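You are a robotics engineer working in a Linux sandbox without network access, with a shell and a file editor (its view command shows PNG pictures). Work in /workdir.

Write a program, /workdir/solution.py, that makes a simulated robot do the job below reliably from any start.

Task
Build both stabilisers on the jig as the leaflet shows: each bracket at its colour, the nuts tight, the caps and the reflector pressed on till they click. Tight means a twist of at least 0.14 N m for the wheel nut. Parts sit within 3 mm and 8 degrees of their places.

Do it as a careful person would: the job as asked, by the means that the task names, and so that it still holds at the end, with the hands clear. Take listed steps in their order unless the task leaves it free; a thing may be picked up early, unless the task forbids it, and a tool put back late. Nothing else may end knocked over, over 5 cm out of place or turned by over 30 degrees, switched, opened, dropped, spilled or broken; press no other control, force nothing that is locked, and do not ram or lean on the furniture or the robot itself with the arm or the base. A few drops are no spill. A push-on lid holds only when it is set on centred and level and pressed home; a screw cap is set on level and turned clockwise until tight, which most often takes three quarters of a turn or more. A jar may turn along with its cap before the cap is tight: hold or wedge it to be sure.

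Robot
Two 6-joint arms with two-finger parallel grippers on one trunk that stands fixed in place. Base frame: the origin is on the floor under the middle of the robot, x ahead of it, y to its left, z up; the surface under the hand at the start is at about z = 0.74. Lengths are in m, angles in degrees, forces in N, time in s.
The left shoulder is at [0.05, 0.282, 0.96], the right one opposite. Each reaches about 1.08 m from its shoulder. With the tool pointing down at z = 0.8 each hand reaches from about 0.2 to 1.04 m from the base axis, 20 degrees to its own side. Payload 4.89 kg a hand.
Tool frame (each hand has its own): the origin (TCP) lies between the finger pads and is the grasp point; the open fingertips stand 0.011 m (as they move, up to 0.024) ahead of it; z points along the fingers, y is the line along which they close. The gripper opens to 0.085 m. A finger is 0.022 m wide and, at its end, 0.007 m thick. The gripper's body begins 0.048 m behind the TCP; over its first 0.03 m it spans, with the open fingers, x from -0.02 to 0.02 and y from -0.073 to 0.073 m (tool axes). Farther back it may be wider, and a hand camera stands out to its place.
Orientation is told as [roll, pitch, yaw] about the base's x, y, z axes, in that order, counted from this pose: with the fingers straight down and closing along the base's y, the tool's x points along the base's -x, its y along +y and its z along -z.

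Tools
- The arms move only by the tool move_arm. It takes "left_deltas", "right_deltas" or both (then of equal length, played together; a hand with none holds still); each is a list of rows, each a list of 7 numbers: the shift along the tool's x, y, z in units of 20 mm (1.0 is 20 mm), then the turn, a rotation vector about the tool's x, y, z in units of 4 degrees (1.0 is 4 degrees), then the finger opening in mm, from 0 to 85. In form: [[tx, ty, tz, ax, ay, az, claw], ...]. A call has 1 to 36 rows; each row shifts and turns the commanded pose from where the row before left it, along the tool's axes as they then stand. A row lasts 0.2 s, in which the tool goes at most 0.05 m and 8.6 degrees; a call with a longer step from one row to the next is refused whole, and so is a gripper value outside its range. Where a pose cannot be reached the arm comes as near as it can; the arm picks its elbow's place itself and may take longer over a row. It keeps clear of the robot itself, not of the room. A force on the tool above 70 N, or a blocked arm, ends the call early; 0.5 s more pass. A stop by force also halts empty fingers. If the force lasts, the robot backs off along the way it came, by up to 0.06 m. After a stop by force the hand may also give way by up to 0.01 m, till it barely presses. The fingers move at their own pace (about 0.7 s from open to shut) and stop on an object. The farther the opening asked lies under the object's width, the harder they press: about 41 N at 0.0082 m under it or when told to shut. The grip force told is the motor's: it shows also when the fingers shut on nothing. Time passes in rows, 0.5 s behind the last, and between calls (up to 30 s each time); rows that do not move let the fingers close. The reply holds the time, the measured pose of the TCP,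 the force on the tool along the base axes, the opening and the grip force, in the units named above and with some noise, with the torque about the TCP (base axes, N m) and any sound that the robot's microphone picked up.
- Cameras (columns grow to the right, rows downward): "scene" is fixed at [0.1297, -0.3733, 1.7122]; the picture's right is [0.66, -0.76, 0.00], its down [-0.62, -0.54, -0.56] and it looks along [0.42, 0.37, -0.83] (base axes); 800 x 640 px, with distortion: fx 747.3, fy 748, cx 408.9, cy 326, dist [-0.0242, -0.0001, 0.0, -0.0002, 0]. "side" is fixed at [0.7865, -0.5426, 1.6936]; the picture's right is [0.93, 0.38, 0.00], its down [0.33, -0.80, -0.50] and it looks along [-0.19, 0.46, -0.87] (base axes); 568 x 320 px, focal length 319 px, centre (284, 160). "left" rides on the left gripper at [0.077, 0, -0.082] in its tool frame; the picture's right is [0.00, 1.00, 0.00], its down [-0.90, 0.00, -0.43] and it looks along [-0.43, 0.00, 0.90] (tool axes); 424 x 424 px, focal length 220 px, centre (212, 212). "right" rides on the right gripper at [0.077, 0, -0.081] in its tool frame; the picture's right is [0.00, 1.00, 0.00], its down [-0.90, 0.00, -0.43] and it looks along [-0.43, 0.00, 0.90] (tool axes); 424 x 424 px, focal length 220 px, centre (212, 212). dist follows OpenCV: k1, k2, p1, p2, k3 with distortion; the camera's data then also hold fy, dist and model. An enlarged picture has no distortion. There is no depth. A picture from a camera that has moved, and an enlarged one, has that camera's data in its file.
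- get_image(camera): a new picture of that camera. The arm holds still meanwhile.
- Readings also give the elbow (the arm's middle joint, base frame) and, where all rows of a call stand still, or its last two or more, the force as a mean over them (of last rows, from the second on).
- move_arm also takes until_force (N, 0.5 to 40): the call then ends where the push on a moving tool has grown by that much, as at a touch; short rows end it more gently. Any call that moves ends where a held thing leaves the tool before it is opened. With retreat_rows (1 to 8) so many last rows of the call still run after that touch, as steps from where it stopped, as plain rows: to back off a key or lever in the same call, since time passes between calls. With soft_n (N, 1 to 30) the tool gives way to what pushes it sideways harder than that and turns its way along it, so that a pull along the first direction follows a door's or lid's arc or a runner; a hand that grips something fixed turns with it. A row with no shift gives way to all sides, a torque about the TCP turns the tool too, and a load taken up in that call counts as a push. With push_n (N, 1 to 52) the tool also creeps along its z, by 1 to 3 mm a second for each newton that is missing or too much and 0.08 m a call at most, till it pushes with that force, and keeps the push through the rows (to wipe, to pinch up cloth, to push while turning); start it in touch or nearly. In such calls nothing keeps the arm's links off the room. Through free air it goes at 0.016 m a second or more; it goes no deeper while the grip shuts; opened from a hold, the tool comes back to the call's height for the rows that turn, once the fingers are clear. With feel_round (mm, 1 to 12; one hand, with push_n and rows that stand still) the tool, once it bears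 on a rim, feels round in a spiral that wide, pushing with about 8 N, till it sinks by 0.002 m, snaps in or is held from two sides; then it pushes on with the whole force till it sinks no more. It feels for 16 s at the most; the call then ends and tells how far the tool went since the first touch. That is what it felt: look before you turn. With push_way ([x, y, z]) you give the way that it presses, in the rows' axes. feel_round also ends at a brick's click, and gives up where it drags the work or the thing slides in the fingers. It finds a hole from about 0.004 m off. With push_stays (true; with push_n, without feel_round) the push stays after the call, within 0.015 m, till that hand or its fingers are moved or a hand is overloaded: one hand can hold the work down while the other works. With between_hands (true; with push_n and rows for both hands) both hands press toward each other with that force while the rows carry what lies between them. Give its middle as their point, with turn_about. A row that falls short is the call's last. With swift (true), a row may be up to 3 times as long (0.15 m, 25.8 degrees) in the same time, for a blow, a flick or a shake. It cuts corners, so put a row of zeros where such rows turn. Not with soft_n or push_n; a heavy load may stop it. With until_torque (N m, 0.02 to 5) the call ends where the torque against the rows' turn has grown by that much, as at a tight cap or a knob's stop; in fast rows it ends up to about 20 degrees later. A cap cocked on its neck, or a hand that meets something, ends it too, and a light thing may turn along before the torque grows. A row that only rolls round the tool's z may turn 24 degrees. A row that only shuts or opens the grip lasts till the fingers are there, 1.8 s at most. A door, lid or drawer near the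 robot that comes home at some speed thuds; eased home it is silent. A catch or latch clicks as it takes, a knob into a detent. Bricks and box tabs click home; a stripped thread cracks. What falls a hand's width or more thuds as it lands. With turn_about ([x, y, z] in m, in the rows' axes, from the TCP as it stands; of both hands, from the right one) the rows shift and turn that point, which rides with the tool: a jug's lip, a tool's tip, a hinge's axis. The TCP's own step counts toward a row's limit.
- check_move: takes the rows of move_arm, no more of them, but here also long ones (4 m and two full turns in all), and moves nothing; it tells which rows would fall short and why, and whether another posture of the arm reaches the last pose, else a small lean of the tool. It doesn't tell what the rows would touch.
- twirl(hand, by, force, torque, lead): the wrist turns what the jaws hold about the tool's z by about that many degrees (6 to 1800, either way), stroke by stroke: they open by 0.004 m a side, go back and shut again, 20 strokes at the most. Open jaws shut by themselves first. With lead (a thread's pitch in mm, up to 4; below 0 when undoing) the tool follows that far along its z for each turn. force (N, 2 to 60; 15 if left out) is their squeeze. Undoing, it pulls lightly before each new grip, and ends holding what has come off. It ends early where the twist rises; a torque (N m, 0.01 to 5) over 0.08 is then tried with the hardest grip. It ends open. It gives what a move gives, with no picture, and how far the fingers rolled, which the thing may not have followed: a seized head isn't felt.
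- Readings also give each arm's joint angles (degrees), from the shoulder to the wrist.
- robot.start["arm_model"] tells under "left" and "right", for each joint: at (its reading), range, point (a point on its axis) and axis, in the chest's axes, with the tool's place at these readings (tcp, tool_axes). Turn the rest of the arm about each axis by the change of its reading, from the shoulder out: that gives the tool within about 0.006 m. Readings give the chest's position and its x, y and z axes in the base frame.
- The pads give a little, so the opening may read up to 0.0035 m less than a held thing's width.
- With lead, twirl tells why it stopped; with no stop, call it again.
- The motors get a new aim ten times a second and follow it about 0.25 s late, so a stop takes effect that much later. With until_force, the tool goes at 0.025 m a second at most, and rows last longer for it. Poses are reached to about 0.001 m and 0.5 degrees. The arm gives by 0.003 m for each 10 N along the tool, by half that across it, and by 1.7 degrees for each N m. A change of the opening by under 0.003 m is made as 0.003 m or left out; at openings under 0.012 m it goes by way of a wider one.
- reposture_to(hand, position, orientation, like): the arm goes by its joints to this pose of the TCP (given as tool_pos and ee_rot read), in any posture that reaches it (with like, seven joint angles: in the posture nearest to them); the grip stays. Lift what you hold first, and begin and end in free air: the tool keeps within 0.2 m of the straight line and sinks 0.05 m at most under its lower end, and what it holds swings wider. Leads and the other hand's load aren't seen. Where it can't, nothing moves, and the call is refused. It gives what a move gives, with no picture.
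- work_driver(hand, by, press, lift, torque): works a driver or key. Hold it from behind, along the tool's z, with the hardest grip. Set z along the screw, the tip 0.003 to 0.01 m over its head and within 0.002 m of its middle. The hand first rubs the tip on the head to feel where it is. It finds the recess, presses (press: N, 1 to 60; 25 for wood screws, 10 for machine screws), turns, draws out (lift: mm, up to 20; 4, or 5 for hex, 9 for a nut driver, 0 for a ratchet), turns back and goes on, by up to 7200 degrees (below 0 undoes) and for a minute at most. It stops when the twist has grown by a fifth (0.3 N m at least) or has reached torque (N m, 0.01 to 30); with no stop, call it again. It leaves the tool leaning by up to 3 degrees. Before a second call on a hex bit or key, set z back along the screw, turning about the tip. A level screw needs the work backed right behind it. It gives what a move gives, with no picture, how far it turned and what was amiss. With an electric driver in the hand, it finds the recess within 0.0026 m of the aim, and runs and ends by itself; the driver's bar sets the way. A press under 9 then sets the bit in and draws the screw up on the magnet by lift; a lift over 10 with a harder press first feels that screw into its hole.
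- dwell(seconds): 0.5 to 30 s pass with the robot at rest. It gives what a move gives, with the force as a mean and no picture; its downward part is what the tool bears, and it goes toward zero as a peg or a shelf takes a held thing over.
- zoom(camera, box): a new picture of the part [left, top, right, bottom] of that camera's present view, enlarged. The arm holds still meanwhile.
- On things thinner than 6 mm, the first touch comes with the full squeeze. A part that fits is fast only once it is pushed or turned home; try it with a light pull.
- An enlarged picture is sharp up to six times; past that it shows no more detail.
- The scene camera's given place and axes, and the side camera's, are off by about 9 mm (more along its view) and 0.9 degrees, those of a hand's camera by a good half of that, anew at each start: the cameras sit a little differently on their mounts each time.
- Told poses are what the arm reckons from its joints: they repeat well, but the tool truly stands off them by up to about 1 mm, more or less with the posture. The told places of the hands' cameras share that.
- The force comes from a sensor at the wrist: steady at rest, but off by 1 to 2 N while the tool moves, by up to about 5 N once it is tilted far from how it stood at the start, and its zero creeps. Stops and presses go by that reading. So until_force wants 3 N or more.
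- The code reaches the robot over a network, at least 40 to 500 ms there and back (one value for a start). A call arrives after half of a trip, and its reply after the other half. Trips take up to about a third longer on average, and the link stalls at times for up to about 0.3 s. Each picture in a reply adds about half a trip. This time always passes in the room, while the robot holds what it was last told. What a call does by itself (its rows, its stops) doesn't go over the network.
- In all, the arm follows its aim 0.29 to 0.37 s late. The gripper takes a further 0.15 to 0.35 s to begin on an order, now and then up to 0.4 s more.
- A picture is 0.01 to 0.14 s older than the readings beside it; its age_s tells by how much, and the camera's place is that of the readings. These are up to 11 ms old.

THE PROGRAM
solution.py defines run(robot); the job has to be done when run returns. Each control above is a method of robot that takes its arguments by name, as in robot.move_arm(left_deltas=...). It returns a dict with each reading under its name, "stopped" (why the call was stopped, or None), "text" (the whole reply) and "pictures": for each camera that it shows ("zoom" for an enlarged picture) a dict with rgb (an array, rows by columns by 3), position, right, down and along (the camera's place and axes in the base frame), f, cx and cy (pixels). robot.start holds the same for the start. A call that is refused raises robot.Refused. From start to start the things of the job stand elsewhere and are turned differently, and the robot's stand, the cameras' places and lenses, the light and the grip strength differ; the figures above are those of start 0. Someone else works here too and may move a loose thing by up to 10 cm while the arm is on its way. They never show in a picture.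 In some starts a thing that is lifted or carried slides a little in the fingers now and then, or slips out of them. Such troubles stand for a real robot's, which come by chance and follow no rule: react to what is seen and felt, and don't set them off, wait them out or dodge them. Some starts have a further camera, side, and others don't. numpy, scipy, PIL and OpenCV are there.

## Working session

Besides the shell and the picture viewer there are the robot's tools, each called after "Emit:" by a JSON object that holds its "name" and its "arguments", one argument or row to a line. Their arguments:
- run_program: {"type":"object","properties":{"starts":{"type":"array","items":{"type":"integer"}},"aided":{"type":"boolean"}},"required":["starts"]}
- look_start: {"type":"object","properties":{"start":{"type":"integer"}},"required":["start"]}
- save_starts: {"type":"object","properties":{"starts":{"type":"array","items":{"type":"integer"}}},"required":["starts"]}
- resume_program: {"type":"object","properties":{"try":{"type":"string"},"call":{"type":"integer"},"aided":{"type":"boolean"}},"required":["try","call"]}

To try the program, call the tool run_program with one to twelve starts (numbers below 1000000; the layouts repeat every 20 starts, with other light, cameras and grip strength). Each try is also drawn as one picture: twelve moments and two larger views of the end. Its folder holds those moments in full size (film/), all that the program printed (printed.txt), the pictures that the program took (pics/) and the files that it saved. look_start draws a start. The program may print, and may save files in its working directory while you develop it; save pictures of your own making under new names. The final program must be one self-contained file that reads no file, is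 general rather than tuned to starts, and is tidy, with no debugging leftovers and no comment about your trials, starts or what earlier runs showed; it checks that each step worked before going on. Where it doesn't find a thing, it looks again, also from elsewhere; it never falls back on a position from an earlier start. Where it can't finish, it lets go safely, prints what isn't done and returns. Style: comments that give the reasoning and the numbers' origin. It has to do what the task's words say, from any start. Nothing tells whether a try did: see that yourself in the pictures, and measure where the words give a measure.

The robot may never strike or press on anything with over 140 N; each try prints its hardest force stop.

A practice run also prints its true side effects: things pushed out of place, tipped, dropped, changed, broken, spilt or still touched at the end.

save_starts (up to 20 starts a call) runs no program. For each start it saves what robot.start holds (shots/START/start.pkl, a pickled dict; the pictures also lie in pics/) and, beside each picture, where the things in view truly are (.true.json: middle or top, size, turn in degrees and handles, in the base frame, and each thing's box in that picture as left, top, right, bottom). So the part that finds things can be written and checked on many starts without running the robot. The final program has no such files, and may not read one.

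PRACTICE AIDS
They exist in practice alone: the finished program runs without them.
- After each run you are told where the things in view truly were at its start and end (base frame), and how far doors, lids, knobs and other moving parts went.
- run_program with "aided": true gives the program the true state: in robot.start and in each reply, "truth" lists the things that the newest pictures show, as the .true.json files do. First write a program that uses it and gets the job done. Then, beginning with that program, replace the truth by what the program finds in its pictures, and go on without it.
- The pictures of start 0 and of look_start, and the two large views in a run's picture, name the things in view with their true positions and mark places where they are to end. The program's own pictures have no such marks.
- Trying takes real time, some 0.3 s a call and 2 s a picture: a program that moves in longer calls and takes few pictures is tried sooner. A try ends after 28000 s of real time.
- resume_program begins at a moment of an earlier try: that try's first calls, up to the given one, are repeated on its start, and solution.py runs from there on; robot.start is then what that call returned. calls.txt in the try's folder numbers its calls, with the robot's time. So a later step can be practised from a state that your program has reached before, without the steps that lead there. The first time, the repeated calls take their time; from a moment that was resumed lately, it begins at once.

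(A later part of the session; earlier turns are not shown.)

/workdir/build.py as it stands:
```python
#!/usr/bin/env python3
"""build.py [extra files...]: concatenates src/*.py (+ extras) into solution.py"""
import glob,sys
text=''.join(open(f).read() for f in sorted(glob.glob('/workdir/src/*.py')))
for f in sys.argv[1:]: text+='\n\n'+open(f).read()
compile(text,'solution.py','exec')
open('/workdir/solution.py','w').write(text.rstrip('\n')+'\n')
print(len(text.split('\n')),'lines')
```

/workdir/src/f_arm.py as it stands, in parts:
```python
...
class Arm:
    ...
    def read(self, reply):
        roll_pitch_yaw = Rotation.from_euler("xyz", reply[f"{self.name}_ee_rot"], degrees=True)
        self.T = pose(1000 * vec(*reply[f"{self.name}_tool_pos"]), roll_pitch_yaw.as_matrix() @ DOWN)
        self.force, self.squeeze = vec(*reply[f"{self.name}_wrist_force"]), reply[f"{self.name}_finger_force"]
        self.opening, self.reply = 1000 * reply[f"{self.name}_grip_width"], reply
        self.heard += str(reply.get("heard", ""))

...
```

Emit:
{"name": "resume_program", "arguments": {
  "try": "024_start4",
  "call": 585
}}

```text
start 4: the program ran to its end; ended at 908 s after 15 calls; force stops 0; side effects: none; picture: runs/037_start4/film.png
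truly, at the start (base frame, m): wheel bolt middle [0.542, 0.249, 0.785], turned -82.0 degrees; green-banded bracket middle [0.678, 0.284, 0.77], turned -175.0 degrees; thick spacer middle [0.784, 0.245, 0.746], turned -12.0 degrees; wheel washer middle [0.529, 0.348, 0.759], turned -82.0 degrees; brass bush middle [0.509, 0.116, 0.755], turned 49.0 degrees; stabiliser wheel middle [0.839, 0.385, 0.755], turned 14.0 degrees; wheel washer middle [0.491, 0.242, 0.759], turned -82.0 degrees; wheel bolt middle [0.611, -0.125, 0.785], turned -97.0 degrees; red-banded bracket middle [0.689, -0.174, 0.77], turned 3.0 degrees; thick spacer middle [0.521, -0.054, 0.746], turned 139.0 degrees; wheel washer middle [0.599, -0.225, 0.759], turned -97.0 degrees; brass bush middle [0.736, -0.314, 0.755], turned -35.0 degrees; stabiliser wheel middle [0.85, -0.3, 0.755], turned -48.0 degrees; wheel washer middle [0.56, -0.119, 0.759], turned -97.0 degrees; wheel nut middle [0.484, 0.291, 0.763], turned -82.0 degrees; hub cap middle [0.58, 0.455, 0.754], turned -99.0 degrees
truly, at the end (base frame, m): wheel bolt middle [0.746, 0.115, 0.824], turned -90.0 degrees; green-banded bracket middle [0.675, 0.115, 0.778], turned -90.0 degrees; wheel washer middle [0.41, 0.143, 0.741], turned -120.0 degrees; stabiliser wheel middle [0.747, 0.114, 0.829], turned -12.0 degrees; wheel washer middle [0.359, 0.047, 0.741], turned -120.0 degrees; wheel bolt middle [0.744, -0.034, 0.824], turned -90.0 degrees; red-banded bracket middle [0.674, -0.035, 0.778], turned -90.0 degrees; brass bush middle [0.744, -0.034, 0.829], turned -34.0 degrees; stabiliser wheel middle [0.745, -0.034, 0.829], turned -31.0 degrees; wheel nut middle [0.459, 0.029, 0.745], turned -120.0 degrees; hub cap middle [0.58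, 0.455, 0.754], turned -99.0 degrees; wheel nut middle [0.553, -0.168, 0.763], turned -97.0 degrees; hub cap middle [0.503, -0.219, 0.759], turned -111.0 degrees; round reflector middle [0.42, -0.132, 0.749], turned 169.0 degrees; cap nut middle [0.685, -0.701, 0.875], turned -90.0 degrees; pedal end plate middle [0.685, -0.67, 0.863], turned -90.0 degrees
CRASH
```

```bash
cd /workdir; head -8 runs/037_start4/log.txt | cut -c1-260
```

```text
 585    0.0  drag washer [399.62 148.76 740.15] ax[-0. -0.] s0.76
 585    0.0  !! TROUBLE the washer can't be got at
 589  895.0    > move_arm {'until_force': 4} | stopped in row the force on the tool changed by  [] [399.9 148.6 766. ] F [-2.4, 0.7, 6.5] M [-0.02, -0.02, 0.01] 0.0 -9.5
 590  896.5    > move_arm {'push_n': 5, 'push_way': [7.354549987066946e-05, -0.00015256289711157784, 0.999999985657811]} |  [] [412.3 141.6 765.9] F [-2.5, 0.7, 6.6] M [0.06, -0.06, 0.02] 0.0 -9.1
 592  901.4  find again washer [412.3  141.6  740.15] ax[-0. -0.] s0.76
 600  908.0  found washer [410.37 142.88 740.08] ax[0. 0.] s0.71
 600  908.0  Traceback (most recent call last):
  File "solution.py", line 2223, in run
```

```bash
cd /workdir; grep -n "DEBUG" src/*.py exp/*.py | cut -c1-170; cat src/e_find.py
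```

```text
src/e_find.py:259:            if DEBUG: print('      ', guess.middle, tilt, '%.0f' % angle(guess.axis, Z), fit.middle, 'tilt %.0f edge %.2f pur %.2f' % (angle(fit.axis, Z
src/e_find.py:289:DEBUG = False
exp/d1.py:14:        dev.DEBUG=k in show; t=time.time()
exp/d1.py:16:        if dev.DEBUG:


# ------------------------------------------------------------------------------------ finding things by their colours

COLOURS = ["wood", "pale", "table", "light", "dark", "brass", "pink", "red", "green", "blue"]
RANDOM = np.random.default_rng(0)


def ramp(x, low, high):
    return np.clip((x - low) / (high - low), 0, 1)


def tints(rgb):
    """Logarithms of red over green, of blue over green, and of green."""
    r, g, b = np.moveaxis(np.log(rgb.astype(np.float32) + 4), -1, 0)
    return np.stack([r - g, b - g, g], axis=-1)


def commonest_tint(views):
    """The tint of the table's wood, which is the reference that takes out a camera's colour cast."""
    samples = np.vstack([tints(cv2.blur(view.rgb, (5, 5))[::8, ::8]).reshape(-1, 3) for view in views])
    middle = np.median(samples, axis=0)
    for width in 0.1, 0.05, 0.03, 0.03:
        middle = np.median(samples[apart(samples, middle) < width], axis=0)
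    return middle.astype(np.float32)


def colour_evidence(rgb, wood):
    """For each of COLOURS a map from -1 (not that colour) to 1.  The limits lie in the gaps between the
    things' tints: against the wood, grey is at red -0.21 and blue 0.3, the paler boards at red -0.05."""
    red, blue, bright = np.moveaxis(tints(rgb) - wood, -1, 0)
    bare = np.hypot(red, blue) < 0.08
    if bare.mean() > 0.05:  # each picture has its own exposure
        red, bright = red - np.median(red[bare]), bright - np.median(bright[bare])
    # The boards differ from the table by less than the light does from place to place.
    pale = 0.08 * bright - red
    usual = cv2.blur(pale * bare, (241, 241)) / (cv2.blur(np.float32(bare), (241, 241)) + 0.01)
    pale = ramp(cv2.GaussianBlur(pale - usual, (0, 0), 1.2), -0.03, 0.06)
    hueless = ramp(red, 0.3, 0.15) * ramp(red, -0.45, -0.33) * ramp(blue, 0.55, 0.45) * ramp(blue, -0.32, -0.2)
    grey, wooden = hueless * ramp(blue, 0.04, 0.14), hueless * ramp(np.abs(blue), 0.13, 0.07)
    maps = [wooden, wooden * pale, 1 - wooden * pale, grey * ramp(bright, -0.6, -0.3),
            hueless * ramp(bright, 0.3, -0.1) * ramp(0.5 * (blue - red) - 0.12 * bright, 0.06, 0.14),
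            ramp(blue, -0.14, -0.28) * ramp(red, 0.55, 0.4) * ramp(red, -0.25, -0.1),
            ramp(red, 0.05, 0.25) * ramp(blue, 0.45, 0.6), ramp(red, 0.3, 0.55) * ramp(blue, 0.6, 0.45) * ramp(blue, -0.4, -0.25),
            ramp(red, -0.38, -0.6) * ramp(blue, 0.35, 0.2), ramp(red, -0.28, -0.4) * ramp(blue, 0.38, 0.5)]
    return 2 * np.float32(maps) - 1


# What gives each kind away: a spot of this colour and radius.
SPOTS = {"jig": ("blue", 22), "board": ("pale", 50), "stand": ("pale", 22), "wheel": ("light", 40),
         "green bracket": ("green", 14), "red bracket": ("red", 14), "cap": ("pink", 19), "reflector": ("red", 14),
         "bush": ("brass", 8), "bolt": ("dark", 5), "washer": ("light", 13), "nut": ("light", 9), "spacer": ("dark", 10)}
FIXTURES = ("jig", "leaflet", "board", "stand")  # these stand level on the table
HEX_TURNS = {"bolt": (0, 20, 40), "nut": (0, 20, 40)}  # a hexagon's fit finds its way from 10 degrees off
CELL = 2.0  # mm per cell of a top view


def turned_over(part):
    """The part upside down, with much the same outline."""
    patches = part.shape.paint[0]
    middle = np.average(patches[:, :3], axis=0, weights=np.linalg.norm(patches[:, 3:], axis=1))
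    return part.at(turned(part.T, rot(part.T[:3, 1], 180), apply(part.T, middle * (part.kind.endswith("bracket"), 0, 1))))


def fall(body, others):
    """How far a body would sink till it rests; None if it floats, or sticks in something, by over 5 mm."""
    points, drops = body_points(body), np.arange(-5, 5.6, 0.5)
    gaps = np.array([clearance(points - (0, 0, drop, 0), others, 0.0) for drop in drops])
    drop = drops[gaps > gaps.max() - 0.3].max()
    return drop if drop < 5.1 and gaps.max() > -3 else None


class Search:
    """Pictures of a part of the bench, and what in them is not yet accounted for."""

    def __init__(self, views, low, high, known=()):
        self.views, self.known, self.coarse, self.evidence = views, [], [], []
        self.ceiling = 130 if known else 70  # a part may come to rest on what has been built
        self.confine(low, high)
        for view in views:
            shrink = max(1, round(view.scale(view.at_height(view.size / 2, TABLE))))  # to about a pixel per mm
            width, height = (view.size // shrink).astype(int)
            rgb = cv2.resize(view.rgb[:height * shrink, :width * shrink], (width, height), interpolation=cv2.INTER_AREA)
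            self.coarse.append(View(view.T, view.f / shrink, view.centre / shrink, vec(width, height)))
            self.evidence.append(colour_evidence(rgb, view.arm.wood))
            self.evidence[-1][:, [0, -1]] = self.evidence[-1][:, :, [0, -1]] = 0  # all that is out of view lands here
            for body in view.screens:
                self.evidence[-1][:, self.silhouette(self.coarse[-1], body, body.shape.solids, 3)] = 0
        for body in known:
            self.account_for(body)

    def confine(self, low, high):
        self.low, self.cells = vec(*low[:2], TABLE), tuple(int(n) for n in np.subtract(high, low)[:2] / CELL)

    @staticmethod
    def silhouette(view, body, solids, margin):
        mask = np.zeros(view.size[::-1].astype(int), np.uint8)
        for solid in solids:
            points = solid.corners() if isinstance(solid, Box) else solid.skin_points(max(solid.radius / 4, 2))
            pixels = np.clip(view.project(apply(body.T, points)), -1e4, 1e4)
            cv2.fillConvexPoly(mask, cv2.convexHull(np.round(pixels).astype(np.int32)), 1)
        return cv2.dilate(mask, np.ones((2 * margin + 1, 2 * margin + 1), np.uint8)) > 0

    def account_for(self, body):
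        """Its own colours no longer count where it is seen, and what is missing there may be hidden by it."""
        self.known.append(body)
        solids = body.shape.solids
        for view, evidence in zip(self.coarse, self.evidence):
            hidden = self.silhouette(view, body, [s for s in solids if s.colour != "pale"], 0)
            evidence[:, hidden] = np.maximum(evidence[:, hidden], 0)
            for colour in {s.colour for s in solids} - {None}:
                evidence[COLOURS.index(colour), self.silhouette(view, body, [s for s in solids if s.colour == colour], 1)] = 0
            if body.kind == "leaflet":  # the print has all colours
                evidence[:, self.silhouette(view, body, solids, 3)] = 0

    def from_above(self, colour, height):
        """How many pictures show a colour, less how many don't, on a level over the table; and how many tell."""
        total, telling = np.zeros((2, *self.cells[::-1]), np.float32)
        for view, evidence in zip(self.coarse, self.evidence):
            lens = np.array([[view.f, 0, view.centre[0] - 0.5], [0, view.f, view.centre[1] - 0.5], [0, 0, 1]])
            plane = np.column_stack([CELL * X, CELL * Y, self.low + height * Z - view.eye])
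            level = cv2.warpPerspective(evidence[COLOURS.index(colour)], lens @ view.T[:3, :3].T @ plane, self.cells,
                                        flags=cv2.INTER_LINEAR | cv2.WARP_INVERSE_MAP)
            total, telling = total + level, telling + np.abs(level)
        return total, telling

    def wood(self):
        """A top view of the table's level: 1 where all pictures show wood, -1 where none does, 0 where none tells."""
        total, telling = self.from_above("wood", 0)
        return total / (telling + 0.3)

    def table(self):
        """The corners of the table, as far as it is seen: most rows and columns of wood end there, or sooner."""
        count, labels, stats, _ = cv2.connectedComponentsWithStats(cv2.erode(np.uint8(self.wood() > 0.4), np.ones((7, 7))))
        wood = labels == 1 + stats[1:, cv2.CC_STAT_AREA].argmax()
        ends = [[np.flatnonzero(row)[[0, -1]] for row in rows if row.any()] for rows in (wood, wood.T)]
        low, high = ([np.percentile(np.array(e)[:, i], share) + margin for e in ends] for i, share, margin in ((0, 15, -3), (1, 85, 3)))
        return self.low[:2] + CELL * vec(*low), self.low[:2] + CELL * vec(*high)

    def clutter(self):
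        """Boxes, 100 mm high, on whatever else hides the wood."""
        strange = np.uint8(self.wood() < -0.3)
        for body in self.known:
            corners = cv2.convexHull(np.int32((body.outline() - self.low)[:, :2] / CELL))
            cv2.polylines(cv2.fillConvexPoly(strange, corners, 0), [corners], True, 0, round(100 / CELL))
        strange = cv2.morphologyEx(np.pad(strange[10:-10, 10:-10], 10), cv2.MORPH_OPEN, np.ones((5, 5)))
        return [Body("clutter", pose(self.low), Shape([Box(CELL * vec(x, x + width), CELL * vec(y, y + depth), (0, 100))]))
                for x, y, width, depth, _ in cv2.connectedComponentsWithStats(strange)[2][1:]]

    def leaflet_edges(self):
        """Guesses at the leaflets: their lower edge is where the wood ends along 420 mm, well before the table does."""
        wood, half, strip = self.wood(), round(210 / CELL), round(30 / CELL)
        pattern = np.full((2 * (half + strip), 2 * strip), 0.5, np.float32)
        pattern[strip:-strip, strip:] = -1
        match = cv2.filter2D(wood, -1, pattern / np.abs(pattern).sum(), borderType=cv2.BORDER_CONSTANT)[:, :-3 * strip]
        while match.max() > 0.25:
            row, column = np.unravel_index(match.argmax(), match.shape)
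            match[max(row - 2 * half, 0):row + 2 * half] = 0
            yield [(Body("leaflet", flat_pose(*self.low + CELL * vec(column, row + slide, 0), yaw)), 0)
                   for yaw in (0, 5, -5, 10, -10) for slide in (0, 8, -8)]

    def spots(self, kind):
        """Points where the pictures agree on a spot like that of a kind, the clearest first."""
        (colour, radius), levels = SPOTS[kind], []
        heights = [8] if colour == "pale" else range(8, self.ceiling, 14)
        for height in heights:
            total, telling = self.from_above(colour, height)
            share = ((total + telling) / (2 * telling + 1)) ** 2
            levels.append(cv2.GaussianBlur(share, (0, 0), 0.5 * radius / CELL) - cv2.GaussianBlur(share, (0, 0), 1.6 * radius / CELL))
        levels = np.array(levels)
        while levels.max() > 0.04:
            level, row, column = np.unravel_index(levels.argmax(), levels.shape)
            yield self.low + (CELL * column, CELL * row, heights[level])
            near = round(1.5 * radius / CELL) + 3
            levels[:, max(row - near, 0):row + near, max(column - near, 0):column + near] = 0

    def rate(self, shape, turns, middles, views, every=1):
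        """For many poses of a shape: the area seen in the right colours less that in wrong ones, and their sum."""
        patches, colours = shape.paint
        patches, colours = np.float32(patches[::every]), np.array([COLOURS.index(c) for c in colours[::every]])
        turns = np.float32(turns).transpose(0, 2, 1)
        points, normals = np.float32(patches[:, :3] - shape.middle) @ turns + np.float32(middles)[:, None], patches[:, 3:] @ turns
        right = seen = np.zeros(len(turns))
        for i in views:
            view, evidence = self.coarse[i], self.evidence[i]
            rays = points - np.float32(view.eye)
            local = rays @ np.float32(view.T[:3, :3])
            depth = np.maximum(local[..., 2], 1)
            column, row = (np.clip(view.f * local[..., k] / depth + view.centre[k], 0, view.size[k] - 1).astype(int) for k in (0, 1))
            votes = evidence[colours, row, column] * np.maximum(-np.einsum("ijk,ijk->ij", rays, normals), 0) / depth
            right, seen = right + votes.sum(axis=1), seen + np.abs(votes).sum(axis=1)
        return right, seen

    def climb(self, kind, spot, posture):
        """The pose near a spot that covers the right colours best: many random ones, the better bred on.

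        With a posture (a rotation) only its turns about the vertical are tried."""
        shape, views = SHAPES[kind], [i for i, view in enumerate(self.coarse) if view.shows(spot[None], border=-10)[0]]
        count, rounds = round(shape.radius * (8 if posture is not None else 20)) + 100, 20 if posture is not None else 32
        shifting, turning = np.ones(3) - Z * (kind in FIXTURES), Z if posture is not None else np.ones(3)
        if posture is None:
            turns = Rotation.from_quat(RANDOM.normal(size=(count, 4))).as_matrix()
        else:
            turns = rot(RANDOM.uniform(-1, 1, (count, 1)) * Z, 180) @ posture
        anchors = shape.paint[0][np.array(shape.paint[1]) == SPOTS[kind][0], :3] - shape.middle
        middles = RANDOM.normal(spot, 0.4 * SPOTS[kind][1], (count, 3)) - np.einsum("nij,nj->ni", turns, RANDOM.choice(anchors, count))
        middles[:, 2] = TABLE + shape.middle[2] if kind in FIXTURES else middles[:, 2]
        scores = self.rate(shape, turns, middles, views, 3)[0]
        for stride, kept in zip(np.geomspace(1.5 * np.sqrt(shape.radius), 0.5, rounds), np.geomspace(rounds, 1, rounds).astype(int)):
            best = np.argsort(-scores)[:kept]
            steps = RANDOM.normal(0, stride, (2, 10 * kept, 3)) * RANDOM.random((2, 10 * kept, 1))
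            steps[:, ::10] = 0
            turns = rot(steps[0] * turning, 80 / shape.radius) @ np.repeat(turns[best], 10, axis=0)
            middles = steps[1] * shifting + np.repeat(middles[best], 10, axis=0)
            scores = self.rate(shape, turns, middles, views, 3 if kept > 6 else 1)[0]
            best = scores.reshape(kept, 10).argmax(axis=1) + 10 * np.arange(kept)
            turns, middles, scores = turns[best], middles[best], scores[best]
        return Body(kind, pose(middles[0] - turns[0] @ shape.middle, turns[0]))

    def purity(self, body):
        """From -1 to 1: how far the body, where it is seen, has its own colours."""
        right, seen = self.rate(body.shape, body.T[None, :3, :3], body.middle[None], range(len(self.views)))
        return right[0] / (seen[0] + 0.3 * body.shape.radius ** 2)

    def guesses(self, kind, spot):
        """Rough poses of a thing at a spot, each with the degrees by which it may yet tilt."""
        if kind in FIXTURES:
            body = self.climb(kind, spot, np.eye(3))
            shapes = [body.shape, SHAPES["mirrored board"]] if kind == "board" else [body.shape]
            return [(Body(kind, pose(body.middle, body.T[:3, :3] @ rot(Z, turn)) @ pose(-shape.middle), shape), 0)
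                    for shape in shapes for turn in ((0, 180) if kind in ("board", "stand") else [0])]
        askew = self.climb(kind, spot, None)
        if self.purity(askew) < 0.2:
            return []
        upright = self.climb(kind, spot, np.eye(3))
        guesses = [(upright, 0), (askew, 8), (self.climb(kind, spot, rot(X, 90)), 2)]
        # Colours say little about which way up a part is, how a squat one leans, or how a hexagon is turned.
        guesses += [(turned_over(body), tilt) for body, tilt in guesses if kind not in REVERSIBLE]
        guesses += [(upright.at(turned(upright.T, rot(way(a), 22), upright.middle)), 8) for a in range(0, 360, 60)]
        return [(body.at(body.T @ flat_pose(0, 0, 0, turn)), tilt) for body, tilt in guesses
                for turn in HEX_TURNS.get(kind, [0]) if self.purity(body) > 0.1]

    def best_fit(self, guesses):
        """Of some guesses, the one that rests on something and whose edges fit best; or None."""
        fits, around = [], np.vstack([np.zeros((0, 3)), *(guess.outline() for guess, _ in guesses)])
        views = [view.cropped(around, 15) for view in self.views if view.shows(around, border=0).any()]
        for guess, tilt in guesses:
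            if fits and fits[-1][0] > 0.75:
                break
            near = [b for b in self.known if apart(b.middle, guess.middle) < b.shape.radius + guess.shape.radius + 100]
            fixture = guess.kind in FIXTURES
            fit = refine(guess, views, (4, 4, 0 if fixture else 4, tilt, tilt, 8), near, max(3.0, guess.shape.radius / 22))
            # A few edges at the rim of one picture fit almost anything.
            fit.score *= min(1, sum(view.shows(fit.outline()).mean() for view in self.views) / 1.5) ** 0.5
            drop = fall(fit, near)
            fit.T = fit.T if fixture or drop is None else shifted(fit.T, -drop * Z)
            # One that rests on nothing known needs a clear fit; a bracket's stand is only found after it.
            merit = fit.score - (0.2 if drop is None and "bracket" not in fit.kind else 0)
            if DEBUG: print('      ', guess.middle, tilt, '%.0f' % angle(guess.axis, Z), fit.middle, 'tilt %.0f edge %.2f pur %.2f' % (angle(fit.axis, Z), fit.score, self.purity(fit)), drop)
            if merit > (0.25 if fixture else SURE) and (fixture or self.purity(fit) > 0.1):
                fits.append((merit - 0.005 * tilt, fit))  # most things stand upright or lie level
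        return max(fits, key=lambda entry: entry[0], default=(0, None))[1]

    def usual_places(self, kind):
        """Guesses from what is known so far: a stand under a raised bracket, and the parts on a board's pegs."""
        for body in self.known:
            if kind == "stand" and "bracket" in body.kind and angle(body.axis, Z) < 5:
                yield [(Body(kind, flat_pose(*body.T[:2, 3], TABLE, heading(body.T[:3, 0]))), 0)]
            for x, y, z in BOARD_PLACES.get(kind, []) if body.kind == "board" else []:
                place = body.T @ flat_pose(x, y * np.sign(body.shape.middle[1]), z)
                yield [(Body(kind, place @ flat_pose(0, 0, 0, turn)), 0) for turn in HEX_TURNS.get(kind, [0])]

    def find(self, kind, count):
        """Up to so many things of a kind, the likeliest; they are then accounted for."""
        found = []
        unexplained = (spot for spot in itertools.islice(self.spots(kind), 2 * count + 8) if all(b.distance(spot) > 8 for b in found))
        leads = itertools.chain(self.usual_places(kind), (self.guesses(kind, spot) for spot in unexplained))
        for guesses in self.leaflet_edges() if kind == "leaflet" else leads:
            body = self.best_fit(guesses)
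            if body:
                twins = [b for b in found if np.linalg.norm(b.middle - body.middle) < 0.8 * body.shape.extent[:2].min()]
                found[:] = [b for b in found if b not in twins] + [max([body, *twins], key=lambda b: b.score)]
            if sum(b.score > 0.5 for b in found) >= count:
                break
        found = sorted(found, key=lambda b: -b.score - 0.5 * self.purity(b))[:count]
        for body in found:
            self.account_for(body)
        return found
DEBUG = False
```

```bash
cd /workdir; sed -i '/if DEBUG: print/d; /^DEBUG = False/d' src/e_find.py; cat src/a_head.py; for f in src/*.py; do echo "$f: $(head -c 60 $f | od -c | head -1 | cut -c9-30) ... $(tail -c 3 $f | od -c | head -1 | cut -c9-30)"; done; python3 build.py exp/wrap.py; awk 'length>150' src/*.py | wc -l; awk 'length>130' src/*.py | wc -l
```

```text
"""Build both stabilisers on the jig, in the order of the leaflet.

Every thing on the bench has a model of a few boxes and tubes.  The same model serves to measure
its pose (its edges are fitted to enlarged hand-camera pictures), to tell what it hides, and to keep
the gripper clear of it.  Each step looks, grips, measures the part in the fingers, sets it on by
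feel, and looks again to check.  Lengths are in mm, angles in degrees, poses are 4 x 4 matrices in
the base frame.
"""
import functools
import itertools
from collections import namedtuple

import cv2
import numpy as np
from scipy.optimize import least_squares
from scipy.spatial.transform import Rotation

src/a_head.py:   "   "   "   B   u    ...   n  \n  \n
src/b_geom.py:  \n   #       -   -    ...   n  \n  \n
src/c_shapes.py:  \n   #       -   -    ...   s   )  \n
src/d_vision.py:  \n   #       -   -    ...   d  \n  \n
src/e_find.py:  \n  \n   #       -    ...   n   d  \n
src/f_arm.py:  \n   #       -   -    ...   ]  \n  \n
src/g_plan.py:  \n   #       -   -    ...   n   e  \n
src/h_hands.py:  \n   #       -   -    ...   y  \n  \n
src/i_look.py:  \n   #       -   -    ...   (   )  \n
src/j_job.py:  \n  \n   #       -    ...   "   )  \n
2225 lines
0
23
```

```bash
cd /workdir; python3 - <<'EOF'
s=open('build.py').read()
s=s.replace("text=''.join(open(f).read() for f in sorted(glob.glob('/workdir/src/*.py')))","text='\\n\\n\\n'.join(open(f).read().strip('\\n') for f in sorted(glob.glob('/workdir/src/*.py')))+'\\n'")
open('build.py','w').write(s)
EOF
python3 build.py exp/wrap.py
```

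```text
2227 lines
```

Emit:
{"name": "run_program", "arguments": {
  "starts": [21,22,23,24,25,27,28,36,38,39]
}}

```text
start 21: the program ran to its end; ended at 1733 s after 710 calls; force stops 0; side effects: none; picture: runs/038_start21/film.png
truly, at the start (base frame, m): wheel bolt middle [0.577, 0.238, 0.785], turned -84.0 degrees; green-banded bracket middle [0.66, 0.255, 0.77], turned 180.0 degrees; thick spacer middle [0.459, 0.017, 0.746], turned -11.0 degrees; wheel washer middle [0.566, 0.337, 0.759], turned -84.0 degrees; brass bush middle [0.461, 0.118, 0.755], turned -95.0 degrees; stabiliser wheel middle [0.793, 0.429, 0.755], turned -121.0 degrees; wheel washer middle [0.525, 0.232, 0.759], turned -84.0 degrees; wheel bolt middle [0.566, -0.15, 0.785], turned -90.0 degrees; red-banded bracket middle [0.69, -0.2, 0.77], turned 1.0 degrees; thick spacer middle [0.607, 0.085, 0.754], turned 146.0 degrees; wheel washer middle [0.566, -0.25, 0.759], turned -90.0 degrees; brass bush middle [0.431, -0.114, 0.755], turned 164.0 degrees; stabiliser wheel middle [0.841, -0.298, 0.755], turned -97.0 degrees; wheel washer middle [0.514, -0.15, 0.759], turned -90.0 degrees; wheel nut middle [0.52, 0.282, 0.763], turned -84.0 degrees; hub cap middle [0.468, 0.398, 0.759], turned 171.0 degrees
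truly, at the end (base frame, m): wheel bolt middle [0.694, 0.115, 0.824], turned -96.0 degrees; green-banded bracket middle [0.623, 0.116, 0.778], turned -90.0 degrees; thick spacer middle [0.696, -0.036, 0.806], turned -16.0 degrees; wheel washer middle [0.694, 0.115, 0.813], turned -105.0 degrees; brass bush middle [0.694, 0.115, 0.829], turned -87.0 degrees; stabiliser wheel middle [0.694, 0.115, 0.829], turned -147.0 degrees; wheel washer middle [0.695, 0.115, 0.846], turned -91.0 degrees; wheel bolt middle [0.696, -0.035, 0.824], turned -96.0 degrees; red-banded bracket middle [0.625, -0.035, 0.778], turned -90.0 degrees; thick spacer middle [0.695, 0.115, 0.806], turned 173.0 degrees; wheel washer middle [0.696, -0.036, 0.813], turned -76.0 degrees; brass bush middle [0.696, -0.036, 0.829], turned 151.0 degrees; stabiliser wheel middle [0.696, -0.036, 0.829], turned -90.0 degrees; wheel washer middle [0.696, -0.036, 0.846], turned -93.0 degrees; wheel nut middle [0.694, 0.115, 0.852], turned -128.0 degrees; hub cap middle [0.694, 0.115, 0.85], turned 149.0 degrees
TO DO 0

start 22: the program ran to its end; ended at 1293 s after 697 calls; force stops 0; side effects: none; picture: runs/038_start22/film.png
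truly, at the start (base frame, m): wheel bolt middle [0.56, 0.181, 0.785], turned -91.0 degrees; green-banded bracket middle [0.749, 0.262, 0.77], turned -146.0 degrees; thick spacer middle [0.48, -0.114, 0.746], turned -147.0 degrees; wheel washer middle [0.562, 0.281, 0.759], turned -91.0 degrees; brass bush middle [0.622, 0.405, 0.755], turned 71.0 degrees; stabiliser wheel middle [0.932, 0.307, 0.755], turned 94.0 degrees; wheel washer middle [0.508, 0.182, 0.759], turned -91.0 degrees; wheel bolt middle [0.616, -0.191, 0.785], turned -84.0 degrees; red-banded bracket middle [0.745, -0.274, 0.77], turned -9.0 degrees; thick spacer middle [0.693, -0.146, 0.75], turned 3.0 degrees; wheel washer middle [0.626, -0.29, 0.759], turned -84.0 degrees; brass bush middle [0.546, -0.061, 0.755], turned 120.0 degrees; stabiliser wheel middle [0.897, -0.362, 0.755], turned -3.0 degrees; wheel washer middle [0.564, -0.196, 0.759], turned -84.0 degrees; wheel nut middle [0.509, 0.232, 0.763], turned -91.0 degrees; hub cap middle [0.469, 0.349, 0.759], turned 12.0 degrees
truly, at the end (base frame, m): wheel bolt middle [0.745, 0.065, 0.824], turned -96.0 degrees; green-banded bracket middle [0.675, 0.066, 0.778], turned -91.0 degrees; thick spacer middle [0.745, 0.064, 0.806], turned -128.0 degrees; wheel washer middle [0.745, 0.065, 0.813], turned -106.0 degrees; brass bush middle [0.745, 0.065, 0.829], turned 49.0 degrees; stabiliser wheel middle [0.745, 0.064, 0.829], turned 80.0 degrees; wheel washer middle [0.745, 0.065, 0.846], turned -93.0 degrees; wheel bolt middle [0.745, -0.085, 0.824], turned -96.0 degrees; red-banded bracket middle [0.675, -0.084, 0.778], turned -91.0 degrees; thick spacer middle [0.745, -0.085, 0.806], turned -119.0 degrees; brass bush middle [0.745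, -0.085, 0.829], turned 132.0 degrees; stabiliser wheel middle [0.746, -0.085, 0.829], turned 16.0 degrees; wheel nut middle [0.745, 0.065, 0.852], turned -128.0 degrees; hub cap middle [0.745, 0.064, 0.85], turned -17.0 degrees; hub cap middle [0.746, -0.085, 0.85], turned -171.0 degrees; round reflector middle [0.636, -0.083, 0.762], turned 18.0 degrees
TO DO 0

start 23: the program ran to its end; ended at 1685 s after 699 calls; force stops 0; side effects: none; picture: runs/038_start23/film.png
truly, at the start (base frame, m): wheel bolt middle [0.652, 0.063, 0.785], turned -94.0 degrees; green-banded bracket middle [0.742, 0.106, 0.77], turned -172.0 degrees; thick spacer middle [0.664, -0.069, 0.754], turned -43.0 degrees; wheel washer middle [0.658, 0.163, 0.759], turned -94.0 degrees; brass bush middle [0.586, -0.084, 0.755], turned 121.0 degrees; stabiliser wheel middle [0.95, 0.238, 0.755], turned 83.0 degrees; wheel washer middle [0.6, 0.067, 0.759], turned -94.0 degrees; wheel bolt middle [0.666, -0.3, 0.785], turned -90.0 degrees; red-banded bracket middle [0.742, -0.335, 0.77], turned 12.0 degrees; thick spacer middle [0.522, -0.143, 0.746], turned 1.0 degrees; wheel washer middle [0.666, -0.4, 0.759], turned -90.0 degrees; brass bush middle [0.73, -0.485, 0.755], turned 21.0 degrees; stabiliser wheel middle [0.873, -0.472, 0.755], turned 93.0 degrees; wheel washer middle [0.614, -0.3, 0.759], turned -90.0 degrees; wheel nut middle [0.603, 0.117, 0.763], turned -94.0 degrees; hub cap middle [0.405, 0.13, 0.754], turned -142.0 degrees
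truly, at the end (base frame, m): wheel bolt middle [0.795, -0.035, 0.824], turned -94.0 degrees; green-banded bracket middle [0.724, -0.035, 0.778], turned -90.0 degrees; thick spacer middle [0.795, -0.035, 0.806], turned -58.0 degrees; wheel washer middle [0.795, -0.035, 0.813], turned -118.0 degrees; brass bush middle [0.795, -0.035, 0.829], turned 139.0 degrees; stabiliser wheel middle [0.795, -0.036, 0.829], turned 50.0 degrees; wheel washer middle [0.795, -0.035, 0.846], turned -102.0 degrees; wheel bolt middle [0.795, -0.185, 0.824], turned -95.0 degrees; red-banded bracket middle [0.725, -0.185, 0.778], turned -90.0 degrees; thick spacer middle [0.796, -0.184, 0.806], turned -8.0 degrees; wheel washer middle [0.795, -0.184, 0.813], turned -61.0 degrees; brass bush middle [0.795, -0.184, 0.829], turned 37.0 degrees; stabiliser wheel middle [0.796, -0.184, 0.829], turned 118.0 degrees; wheel washer middle [0.795, -0.185, 0.846], turned -76.0 degrees; wheel nut middle [0.795, -0.035, 0.852], turned -152.0 degrees; hub cap middle [0.795, -0.036, 0.85], turned -145.0 degrees
TO DO 0

start 24: the program ran to its end; ended at 1279 s after 690 calls; force stops 0; side effects: none; picture: runs/038_start24/film.png
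truly, at the start (base frame, m): wheel bolt middle [0.542, 0.249, 0.785], turned -82.0 degrees; green-banded bracket middle [0.678, 0.284, 0.77], turned -175.0 degrees; thick spacer middle [0.784, 0.245, 0.746], turned -12.0 degrees; wheel washer middle [0.529, 0.348, 0.759], turned -82.0 degrees; brass bush middle [0.509, 0.116, 0.755], turned 49.0 degrees; stabiliser wheel middle [0.839, 0.385, 0.755], turned 14.0 degrees; wheel washer middle [0.491, 0.242, 0.759], turned -82.0 degrees; wheel bolt middle [0.611, -0.125, 0.785], turned -97.0 degrees; red-banded bracket middle [0.689, -0.174, 0.77], turned 3.0 degrees; thick spacer middle [0.521, -0.054, 0.746], turned 139.0 degrees; wheel washer middle [0.599, -0.225, 0.759], turned -97.0 degrees; brass bush middle [0.736, -0.314, 0.755], turned -35.0 degrees; stabiliser wheel middle [0.85, -0.3, 0.755], turned -48.0 degrees; wheel washer middle [0.56, -0.119, 0.759], turned -97.0 degrees; wheel nut middle [0.484, 0.291, 0.763], turned -82.0 degrees; hub cap middle [0.58, 0.455, 0.754], turned -99.0 degrees
truly, at the end (base frame, m): wheel bolt middle [0.745, 0.115, 0.824], turned -94.0 degrees; green-banded bracket middle [0.675, 0.114, 0.778], turned -89.0 degrees; thick spacer middle [0.745, 0.116, 0.806], turned -28.0 degrees; wheel washer middle [0.745, 0.116, 0.813], turned -105.0 degrees; brass bush middle [0.745, 0.115, 0.829], turned 57.0 degrees; stabiliser wheel middle [0.745, 0.115, 0.829], turned -2.0 degrees; wheel washer middle [0.745, 0.115, 0.846], turned -93.0 degrees; wheel bolt middle [0.744, -0.035, 0.824], turned -95.0 degrees; red-banded bracket middle [0.674, -0.035, 0.778], turned -90.0 degrees; thick spacer middle [0.744, -0.035, 0.806], turned 122.0 degrees; wheel washer middle [0.744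, -0.034, 0.813], turned -90.0 degrees; brass bush middle [0.744, -0.035, 0.829], turned -24.0 degrees; stabiliser wheel middle [0.745, -0.034, 0.829], turned -29.0 degrees; wheel washer middle [0.744, -0.035, 0.846], turned -113.0 degrees; wheel nut middle [0.745, 0.115, 0.852], turned -130.0 degrees; hub cap middle [0.745, 0.115, 0.85], turned -133.0 degrees
TO DO 0

start 25: the program ran to its end; ended at 1975 s after 1110 calls; force stops 0; side effects: none; picture: runs/038_start25/film.png
truly, at the start (base frame, m): wheel bolt middle [0.674, 0.132, 0.785], turned -81.0 degrees; green-banded bracket middle [0.829, 0.32, 0.77], turned -165.0 degrees; thick spacer middle [0.859, 0.195, 0.746], turned -94.0 degrees; wheel washer middle [0.659, 0.231, 0.759], turned -81.0 degrees; brass bush middle [0.891, 0.084, 0.763], turned 38.0 degrees; stabiliser wheel middle [1.035, 0.407, 0.755], turned 131.0 degrees; wheel washer middle [0.622, 0.124, 0.759], turned -81.0 degrees; wheel bolt middle [0.779, -0.168, 0.785], turned -92.0 degrees; red-banded bracket middle [0.856, -0.232, 0.77], turned -3.0 degrees; thick spacer middle [0.851, -0.41, 0.746], turned 123.0 degrees; wheel washer middle [0.775, -0.268, 0.759], turned -92.0 degrees; brass bush middle [0.771, -0.407, 0.755], turned 81.0 degrees; stabiliser wheel middle [1.027, -0.298, 0.755], turned 63.0 degrees; wheel washer middle [0.727, -0.167, 0.759], turned -92.0 degrees; wheel nut middle [0.615, 0.174, 0.763], turned -81.0 degrees; hub cap middle [0.606, 0.308, 0.761], turned -160.0 degrees
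truly, at the end (base frame, m): wheel bolt middle [0.896, 0.115, 0.824], turned -96.0 degrees; green-banded bracket middle [0.825, 0.116, 0.778], turned -90.0 degrees; thick spacer middle [0.896, 0.115, 0.806], turned -77.0 degrees; wheel washer middle [0.896, 0.115, 0.813], turned -95.0 degrees; brass bush middle [0.896, 0.115, 0.829], turned 117.0 degrees; stabiliser wheel middle [0.895, -0.034, 0.829], turned 105.0 degrees; wheel washer middle [0.896, 0.115, 0.846], turned -88.0 degrees; wheel bolt middle [0.894, -0.035, 0.824], turned -90.0 degrees; red-banded bracket middle [0.824, -0.035, 0.778], turned -90.0 degrees; thick spacer middle [0.895, -0.036, 0.806], turned 141.0 degrees; wheel washer middle [0.894, -0.036, 0.813], turned -71.0 degrees; brass bush middle [0.894, -0.035, 0.829], turned 126.0 degrees; stabiliser wheel middle [0.895, 0.114, 0.829], turned 87.0 degrees; wheel washer middle [0.894, -0.035, 0.846], turned -89.0 degrees; wheel nut middle [0.546, 0.02, 0.745], turned -120.0 degrees; hub cap middle [0.606, 0.308, 0.761], turned -160.0 degrees
Setback: the wheel is no longer where it was.
Setback: the nut can't be got at.
TO DO 4

start 27: the program ran to its end; ended at 1399 s after 671 calls; force stops 0; side effects: none; picture: runs/038_start27/film.png
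truly, at the start (base frame, m): wheel bolt middle [0.566, 0.28, 0.785], turned -90.0 degrees; green-banded bracket middle [0.534, 0.198, 0.761], turned 109.0 degrees; thick spacer middle [0.424, 0.109, 0.746], turned -154.0 degrees; wheel washer middle [0.566, 0.38, 0.759], turned -90.0 degrees; brass bush middle [0.581, 0.339, 0.765], turned -8.0 degrees; stabiliser wheel middle [0.769, 0.376, 0.755], turned -85.0 degrees; wheel washer middle [0.514, 0.28, 0.759], turned -90.0 degrees; wheel bolt middle [0.57, -0.095, 0.785], turned -101.0 degrees; red-banded bracket middle [0.653, -0.142, 0.77], turned -2.0 degrees; thick spacer middle [0.465, 0.005, 0.746], turned -157.0 degrees; wheel washer middle [0.55, -0.193, 0.759], turned -101.0 degrees; brass bush middle [0.4, 0.026, 0.755], turned 106.0 degrees; stabiliser wheel middle [0.829, -0.286, 0.755], turned 145.0 degrees; wheel washer middle [0.519, -0.085, 0.759], turned -101.0 degrees; wheel nut middle [0.514, 0.33, 0.763], turned -90.0 degrees; hub cap middle [0.363, 0.338, 0.754], turned 127.0 degrees
truly, at the end (base frame, m): wheel bolt middle [0.695, 0.165, 0.824], turned -95.0 degrees; green-banded bracket middle [0.624, 0.165, 0.778], turned -90.0 degrees; thick spacer middle [0.694, 0.165, 0.806], turned -150.0 degrees; wheel washer middle [0.695, 0.165, 0.813], turned -119.0 degrees; brass bush middle [0.694, 0.165, 0.829], turned -31.0 degrees; stabiliser wheel middle [0.694, 0.165, 0.829], turned -110.0 degrees; wheel washer middle [0.694, 0.164, 0.846], turned -115.0 degrees; wheel bolt middle [0.695, 0.015, 0.824], turned -95.0 degrees; red-banded bracket middle [0.624, 0.014, 0.778], turned -89.0 degrees; thick spacer middle [0.695, 0.014, 0.806], turned -174.0 degrees; wheel washer middle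 [0.695, 0.015, 0.813], turned -72.0 degrees; brass bush middle [0.695, 0.015, 0.829], turned 83.0 degrees; stabiliser wheel middle [0.695, 0.014, 0.829], turned 173.0 degrees; wheel washer middle [0.695, 0.015, 0.846], turned -87.0 degrees; wheel nut middle [0.695, 0.165, 0.852], turned -149.0 degrees; hub cap middle [0.694, 0.165, 0.85], turned 115.0 degrees
TO DO 0

start 28: the program ran to its end; ended at 1433 s after 768 calls; force stops 0; side effects: none; picture: runs/038_start28/film.png
truly, at the start (base frame, m): wheel bolt middle [0.621, 0.0, 0.785], turned -94.0 degrees; green-banded bracket middle [0.779, 0.197, 0.77], turned -159.0 degrees; thick spacer middle [0.782, -0.07, 0.754], turned -140.0 degrees; wheel washer middle [0.627, 0.1, 0.759], turned -94.0 degrees; brass bush middle [0.691, 0.102, 0.755], turned 124.0 degrees; stabiliser wheel middle [0.928, 0.339, 0.755], turned -60.0 degrees; wheel washer middle [0.569, 0.003, 0.759], turned -94.0 degrees; wheel bolt middle [0.729, -0.243, 0.785], turned -91.0 degrees; red-banded bracket middle [0.845, -0.246, 0.756], turned 5.0 degrees; thick spacer middle [0.773, 0.026, 0.754], turned 40.0 degrees; wheel washer middle [0.728, -0.343, 0.759], turned -91.0 degrees; brass bush middle [0.651, -0.482, 0.755], turned -140.0 degrees; stabiliser wheel middle [0.992, -0.426, 0.755], turned -53.0 degrees; wheel washer middle [0.677, -0.242, 0.759], turned -91.0 degrees; wheel nut middle [0.572, 0.053, 0.763], turned -94.0 degrees; hub cap middle [0.585, 0.176, 0.764], turned -63.0 degrees
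truly, at the end (base frame, m): wheel bolt middle [0.845, 0.015, 0.824], turned -96.0 degrees; green-banded bracket middle [0.775, 0.016, 0.778], turned -91.0 degrees; thick spacer middle [0.846, 0.015, 0.806], turned -129.0 degrees; wheel washer middle [0.845, 0.015, 0.813], turned -91.0 degrees; brass bush middle [0.845, 0.015, 0.829], turned 130.0 degrees; stabiliser wheel middle [0.845, 0.015, 0.829], turned -86.0 degrees; wheel washer middle [0.845, 0.015, 0.846], turned -82.0 degrees; wheel bolt middle [0.846, -0.135, 0.824], turned -96.0 degrees; red-banded bracket middle [0.775, -0.134, 0.778], turned -91.0 degrees; thick spacer middle [0.846, -0.135, 0.806], turned 26.0 degrees; wheel washer middle [0.846, -0.135, 0.813], turned -76.0 degrees; stabiliser wheel middle [0.845, -0.134, 0.829], turned -39.0 degrees; wheel washer middle [0.845, -0.135, 0.846], turned -77.0 degrees; wheel nut middle [0.845, 0.015, 0.852], turned -130.0 degrees; hub cap middle [0.845, 0.015, 0.85], turned -74.0 degrees; wheel nut middle [0.846, -0.135, 0.852], turned -102.0 degrees
TO DO 0

start 36: the program ran to its end; ended at 1512 s after 823 calls; force stops 0; side effects: none; picture: runs/038_start36/film.png
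truly, at the start (base frame, m): wheel bolt middle [0.666, 0.13, 0.785], turned -90.0 degrees; green-banded bracket middle [0.78, 0.164, 0.77], turned 174.0 degrees; thick spacer middle [0.582, 0.038, 0.746], turned 24.0 degrees; wheel washer middle [0.666, 0.23, 0.759], turned -90.0 degrees; brass bush middle [0.668, 0.025, 0.763], turned 31.0 degrees; stabiliser wheel middle [0.943, 0.312, 0.755], turned 103.0 degrees; wheel washer middle [0.614, 0.13, 0.759], turned -90.0 degrees; wheel bolt middle [0.522, -0.112, 0.785], turned -54.0 degrees; red-banded bracket middle [0.713, -0.33, 0.77], turned -2.0 degrees; thick spacer middle [0.581, -0.308, 0.75], turned -170.0 degrees; wheel washer middle [0.581, -0.193, 0.759], turned -54.0 degrees; brass bush middle [0.782, -0.08, 0.763], turned -82.0 degrees; stabiliser wheel middle [0.861, -0.346, 0.755], turned -37.0 degrees; wheel washer middle [0.48, -0.142, 0.759], turned -54.0 degrees; wheel nut middle [0.614, 0.18, 0.763], turned -90.0 degrees; hub cap middle [0.542, 0.245, 0.754], turned -124.0 degrees
truly, at the end (base frame, m): wheel bolt middle [0.795, 0.015, 0.824], turned -95.0 degrees; green-banded bracket middle [0.724, 0.014, 0.778], turned -90.0 degrees; thick spacer middle [0.795, 0.015, 0.806], turned 34.0 degrees; wheel washer middle [0.795, 0.015, 0.813], turned -104.0 degrees; brass bush middle [0.795, -0.135, 0.829], turned 11.0 degrees; stabiliser wheel middle [0.795, 0.015, 0.829], turned 91.0 degrees; wheel washer middle [0.795, 0.015, 0.846], turned -91.0 degrees; wheel bolt middle [0.794, -0.135, 0.824], turned -94.0 degrees; red-banded bracket middle [0.724, -0.136, 0.778], turned -90.0 degrees; wheel washer middle [0.794, -0.135, 0.846], turned -111.0 degrees; brass bush middle [0.795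, 0.015, 0.829], turned -61.0 degrees; stabiliser wheel middle [0.795, -0.135, 0.829], turned -18.0 degrees; wheel washer middle [0.794, -0.135, 0.813], turned -60.0 degrees; wheel nut middle [0.795, 0.015, 0.852], turned -132.0 degrees; hub cap middle [0.795, 0.015, 0.85], turned -133.0 degrees; wheel nut middle [0.794, -0.135, 0.852], turned -100.0 degrees
Setback: the cap is no longer where it was.
TO DO 0

start 38: the program ran to its end; ended at 1379 s after 698 calls; force stops 0; side effects: none; picture: runs/038_start38/film.png
truly, at the start (base frame, m): wheel bolt middle [0.599, 0.208, 0.785], turned -84.0 degrees; green-banded bracket middle [0.572, 0.038, 0.756], turned -35.0 degrees; thick spacer middle [0.68, 0.041, 0.754], turned 88.0 degrees; wheel washer middle [0.588, 0.307, 0.759], turned -84.0 degrees; brass bush middle [0.541, 0.354, 0.765], turned 146.0 degrees; stabiliser wheel middle [0.873, 0.37, 0.755], turned -46.0 degrees; wheel washer middle [0.547, 0.202, 0.759], turned -84.0 degrees; wheel bolt middle [0.608, -0.231, 0.785], turned -95.0 degrees; red-banded bracket middle [0.704, -0.263, 0.77], turned 15.0 degrees; thick spacer middle [0.465, -0.085, 0.746], turned -174.0 degrees; wheel washer middle [0.599, -0.331, 0.759], turned -95.0 degrees; brass bush middle [0.711, -0.027, 0.763], turned 69.0 degrees; stabiliser wheel middle [0.87, -0.39, 0.755], turned 155.0 degrees; wheel washer middle [0.556, -0.227, 0.759], turned -95.0 degrees; wheel nut middle [0.541, 0.252, 0.763], turned -84.0 degrees; hub cap middle [0.536, 0.302, 0.764], turned -84.0 degrees
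truly, at the end (base frame, m): wheel bolt middle [0.745, 0.065, 0.824], turned -95.0 degrees; green-banded bracket middle [0.674, 0.065, 0.778], turned -89.0 degrees; thick spacer middle [0.744, 0.065, 0.806], turned 105.0 degrees; wheel washer middle [0.745, 0.065, 0.813], turned -104.0 degrees; brass bush middle [0.745, 0.065, 0.829], turned 139.0 degrees; stabiliser wheel middle [0.745, 0.064, 0.829], turned -71.0 degrees; wheel washer middle [0.744, 0.065, 0.846], turned -91.0 degrees; wheel bolt middle [0.746, -0.085, 0.824], turned -95.0 degrees; red-banded bracket middle [0.675, -0.086, 0.778], turned -90.0 degrees; thick spacer middle [0.746, -0.084, 0.806], turned 171.0 degrees; wheel washer middle [0.746, -0.085, 0.813], turned -74.0 degrees; brass bush middle [0.746, -0.085, 0.829], turned 18.0 degrees; stabiliser wheel middle [0.747, -0.085, 0.829], turned 177.0 degrees; wheel washer middle [0.746, -0.085, 0.846], turned -91.0 degrees; wheel nut middle [0.745, 0.065, 0.852], turned -130.0 degrees; hub cap middle [0.745, 0.064, 0.85], turned -104.0 degrees
TO DO 0

start 39: the program ran to its end; ended at 1447 s after 673 calls; force stops 0; side effects: none; picture: runs/038_start39/film.png
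truly, at the start (base frame, m): wheel bolt middle [0.602, 0.307, 0.785], turned -89.0 degrees; green-banded bracket middle [0.685, 0.361, 0.77], turned 168.0 degrees; thick spacer middle [0.537, 0.189, 0.746], turned -131.0 degrees; wheel washer middle [0.6, 0.407, 0.759], turned -89.0 degrees; brass bush middle [0.498, 0.127, 0.755], turned 150.0 degrees; stabiliser wheel middle [0.842, 0.449, 0.755], turned 70.0 degrees; wheel washer middle [0.55, 0.306, 0.759], turned -89.0 degrees; wheel bolt middle [0.463, -0.063, 0.785], turned -58.0 degrees; red-banded bracket middle [0.683, -0.131, 0.77], turned 15.0 degrees; thick spacer middle [0.76, -0.132, 0.746], turned 146.0 degrees; wheel washer middle [0.515, -0.149, 0.759], turned -58.0 degrees; brass bush middle [0.535, 0.135, 0.755], turned -33.0 degrees; stabiliser wheel middle [0.804, -0.318, 0.755], turned 88.0 degrees; wheel washer middle [0.418, -0.091, 0.759], turned -58.0 degrees; wheel nut middle [0.549, 0.356, 0.763], turned -89.0 degrees; hub cap middle [0.505, 0.454, 0.759], turned 67.0 degrees
truly, at the end (base frame, m): wheel bolt middle [0.745, 0.165, 0.824], turned -95.0 degrees; green-banded bracket middle [0.674, 0.165, 0.778], turned -90.0 degrees; thick spacer middle [0.745, 0.165, 0.806], turned -142.0 degrees; wheel washer middle [0.744, 0.165, 0.813], turned -120.0 degrees; brass bush middle [0.746, 0.016, 0.829], turned 137.0 degrees; stabiliser wheel middle [0.745, 0.165, 0.829], turned 47.0 degrees; wheel washer middle [0.744, 0.165, 0.846], turned -105.0 degrees; wheel bolt middle [0.745, 0.015, 0.824], turned -94.0 degrees; red-banded bracket middle [0.675, 0.014, 0.778], turned -88.0 degrees; thick spacer middle [0.746, 0.016, 0.806], turned 169.0 degrees; wheel washer middle [0.746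, 0.016, 0.813], turned -43.0 degrees; brass bush middle [0.744, 0.165, 0.829], turned -34.0 degrees; stabiliser wheel middle [0.746, 0.015, 0.829], turned 120.0 degrees; wheel washer middle [0.746, 0.015, 0.846], turned -60.0 degrees; wheel nut middle [0.745, 0.165, 0.852], turned -133.0 degrees; hub cap middle [0.745, 0.165, 0.85], turned 17.0 degrees
TO DO 0
```

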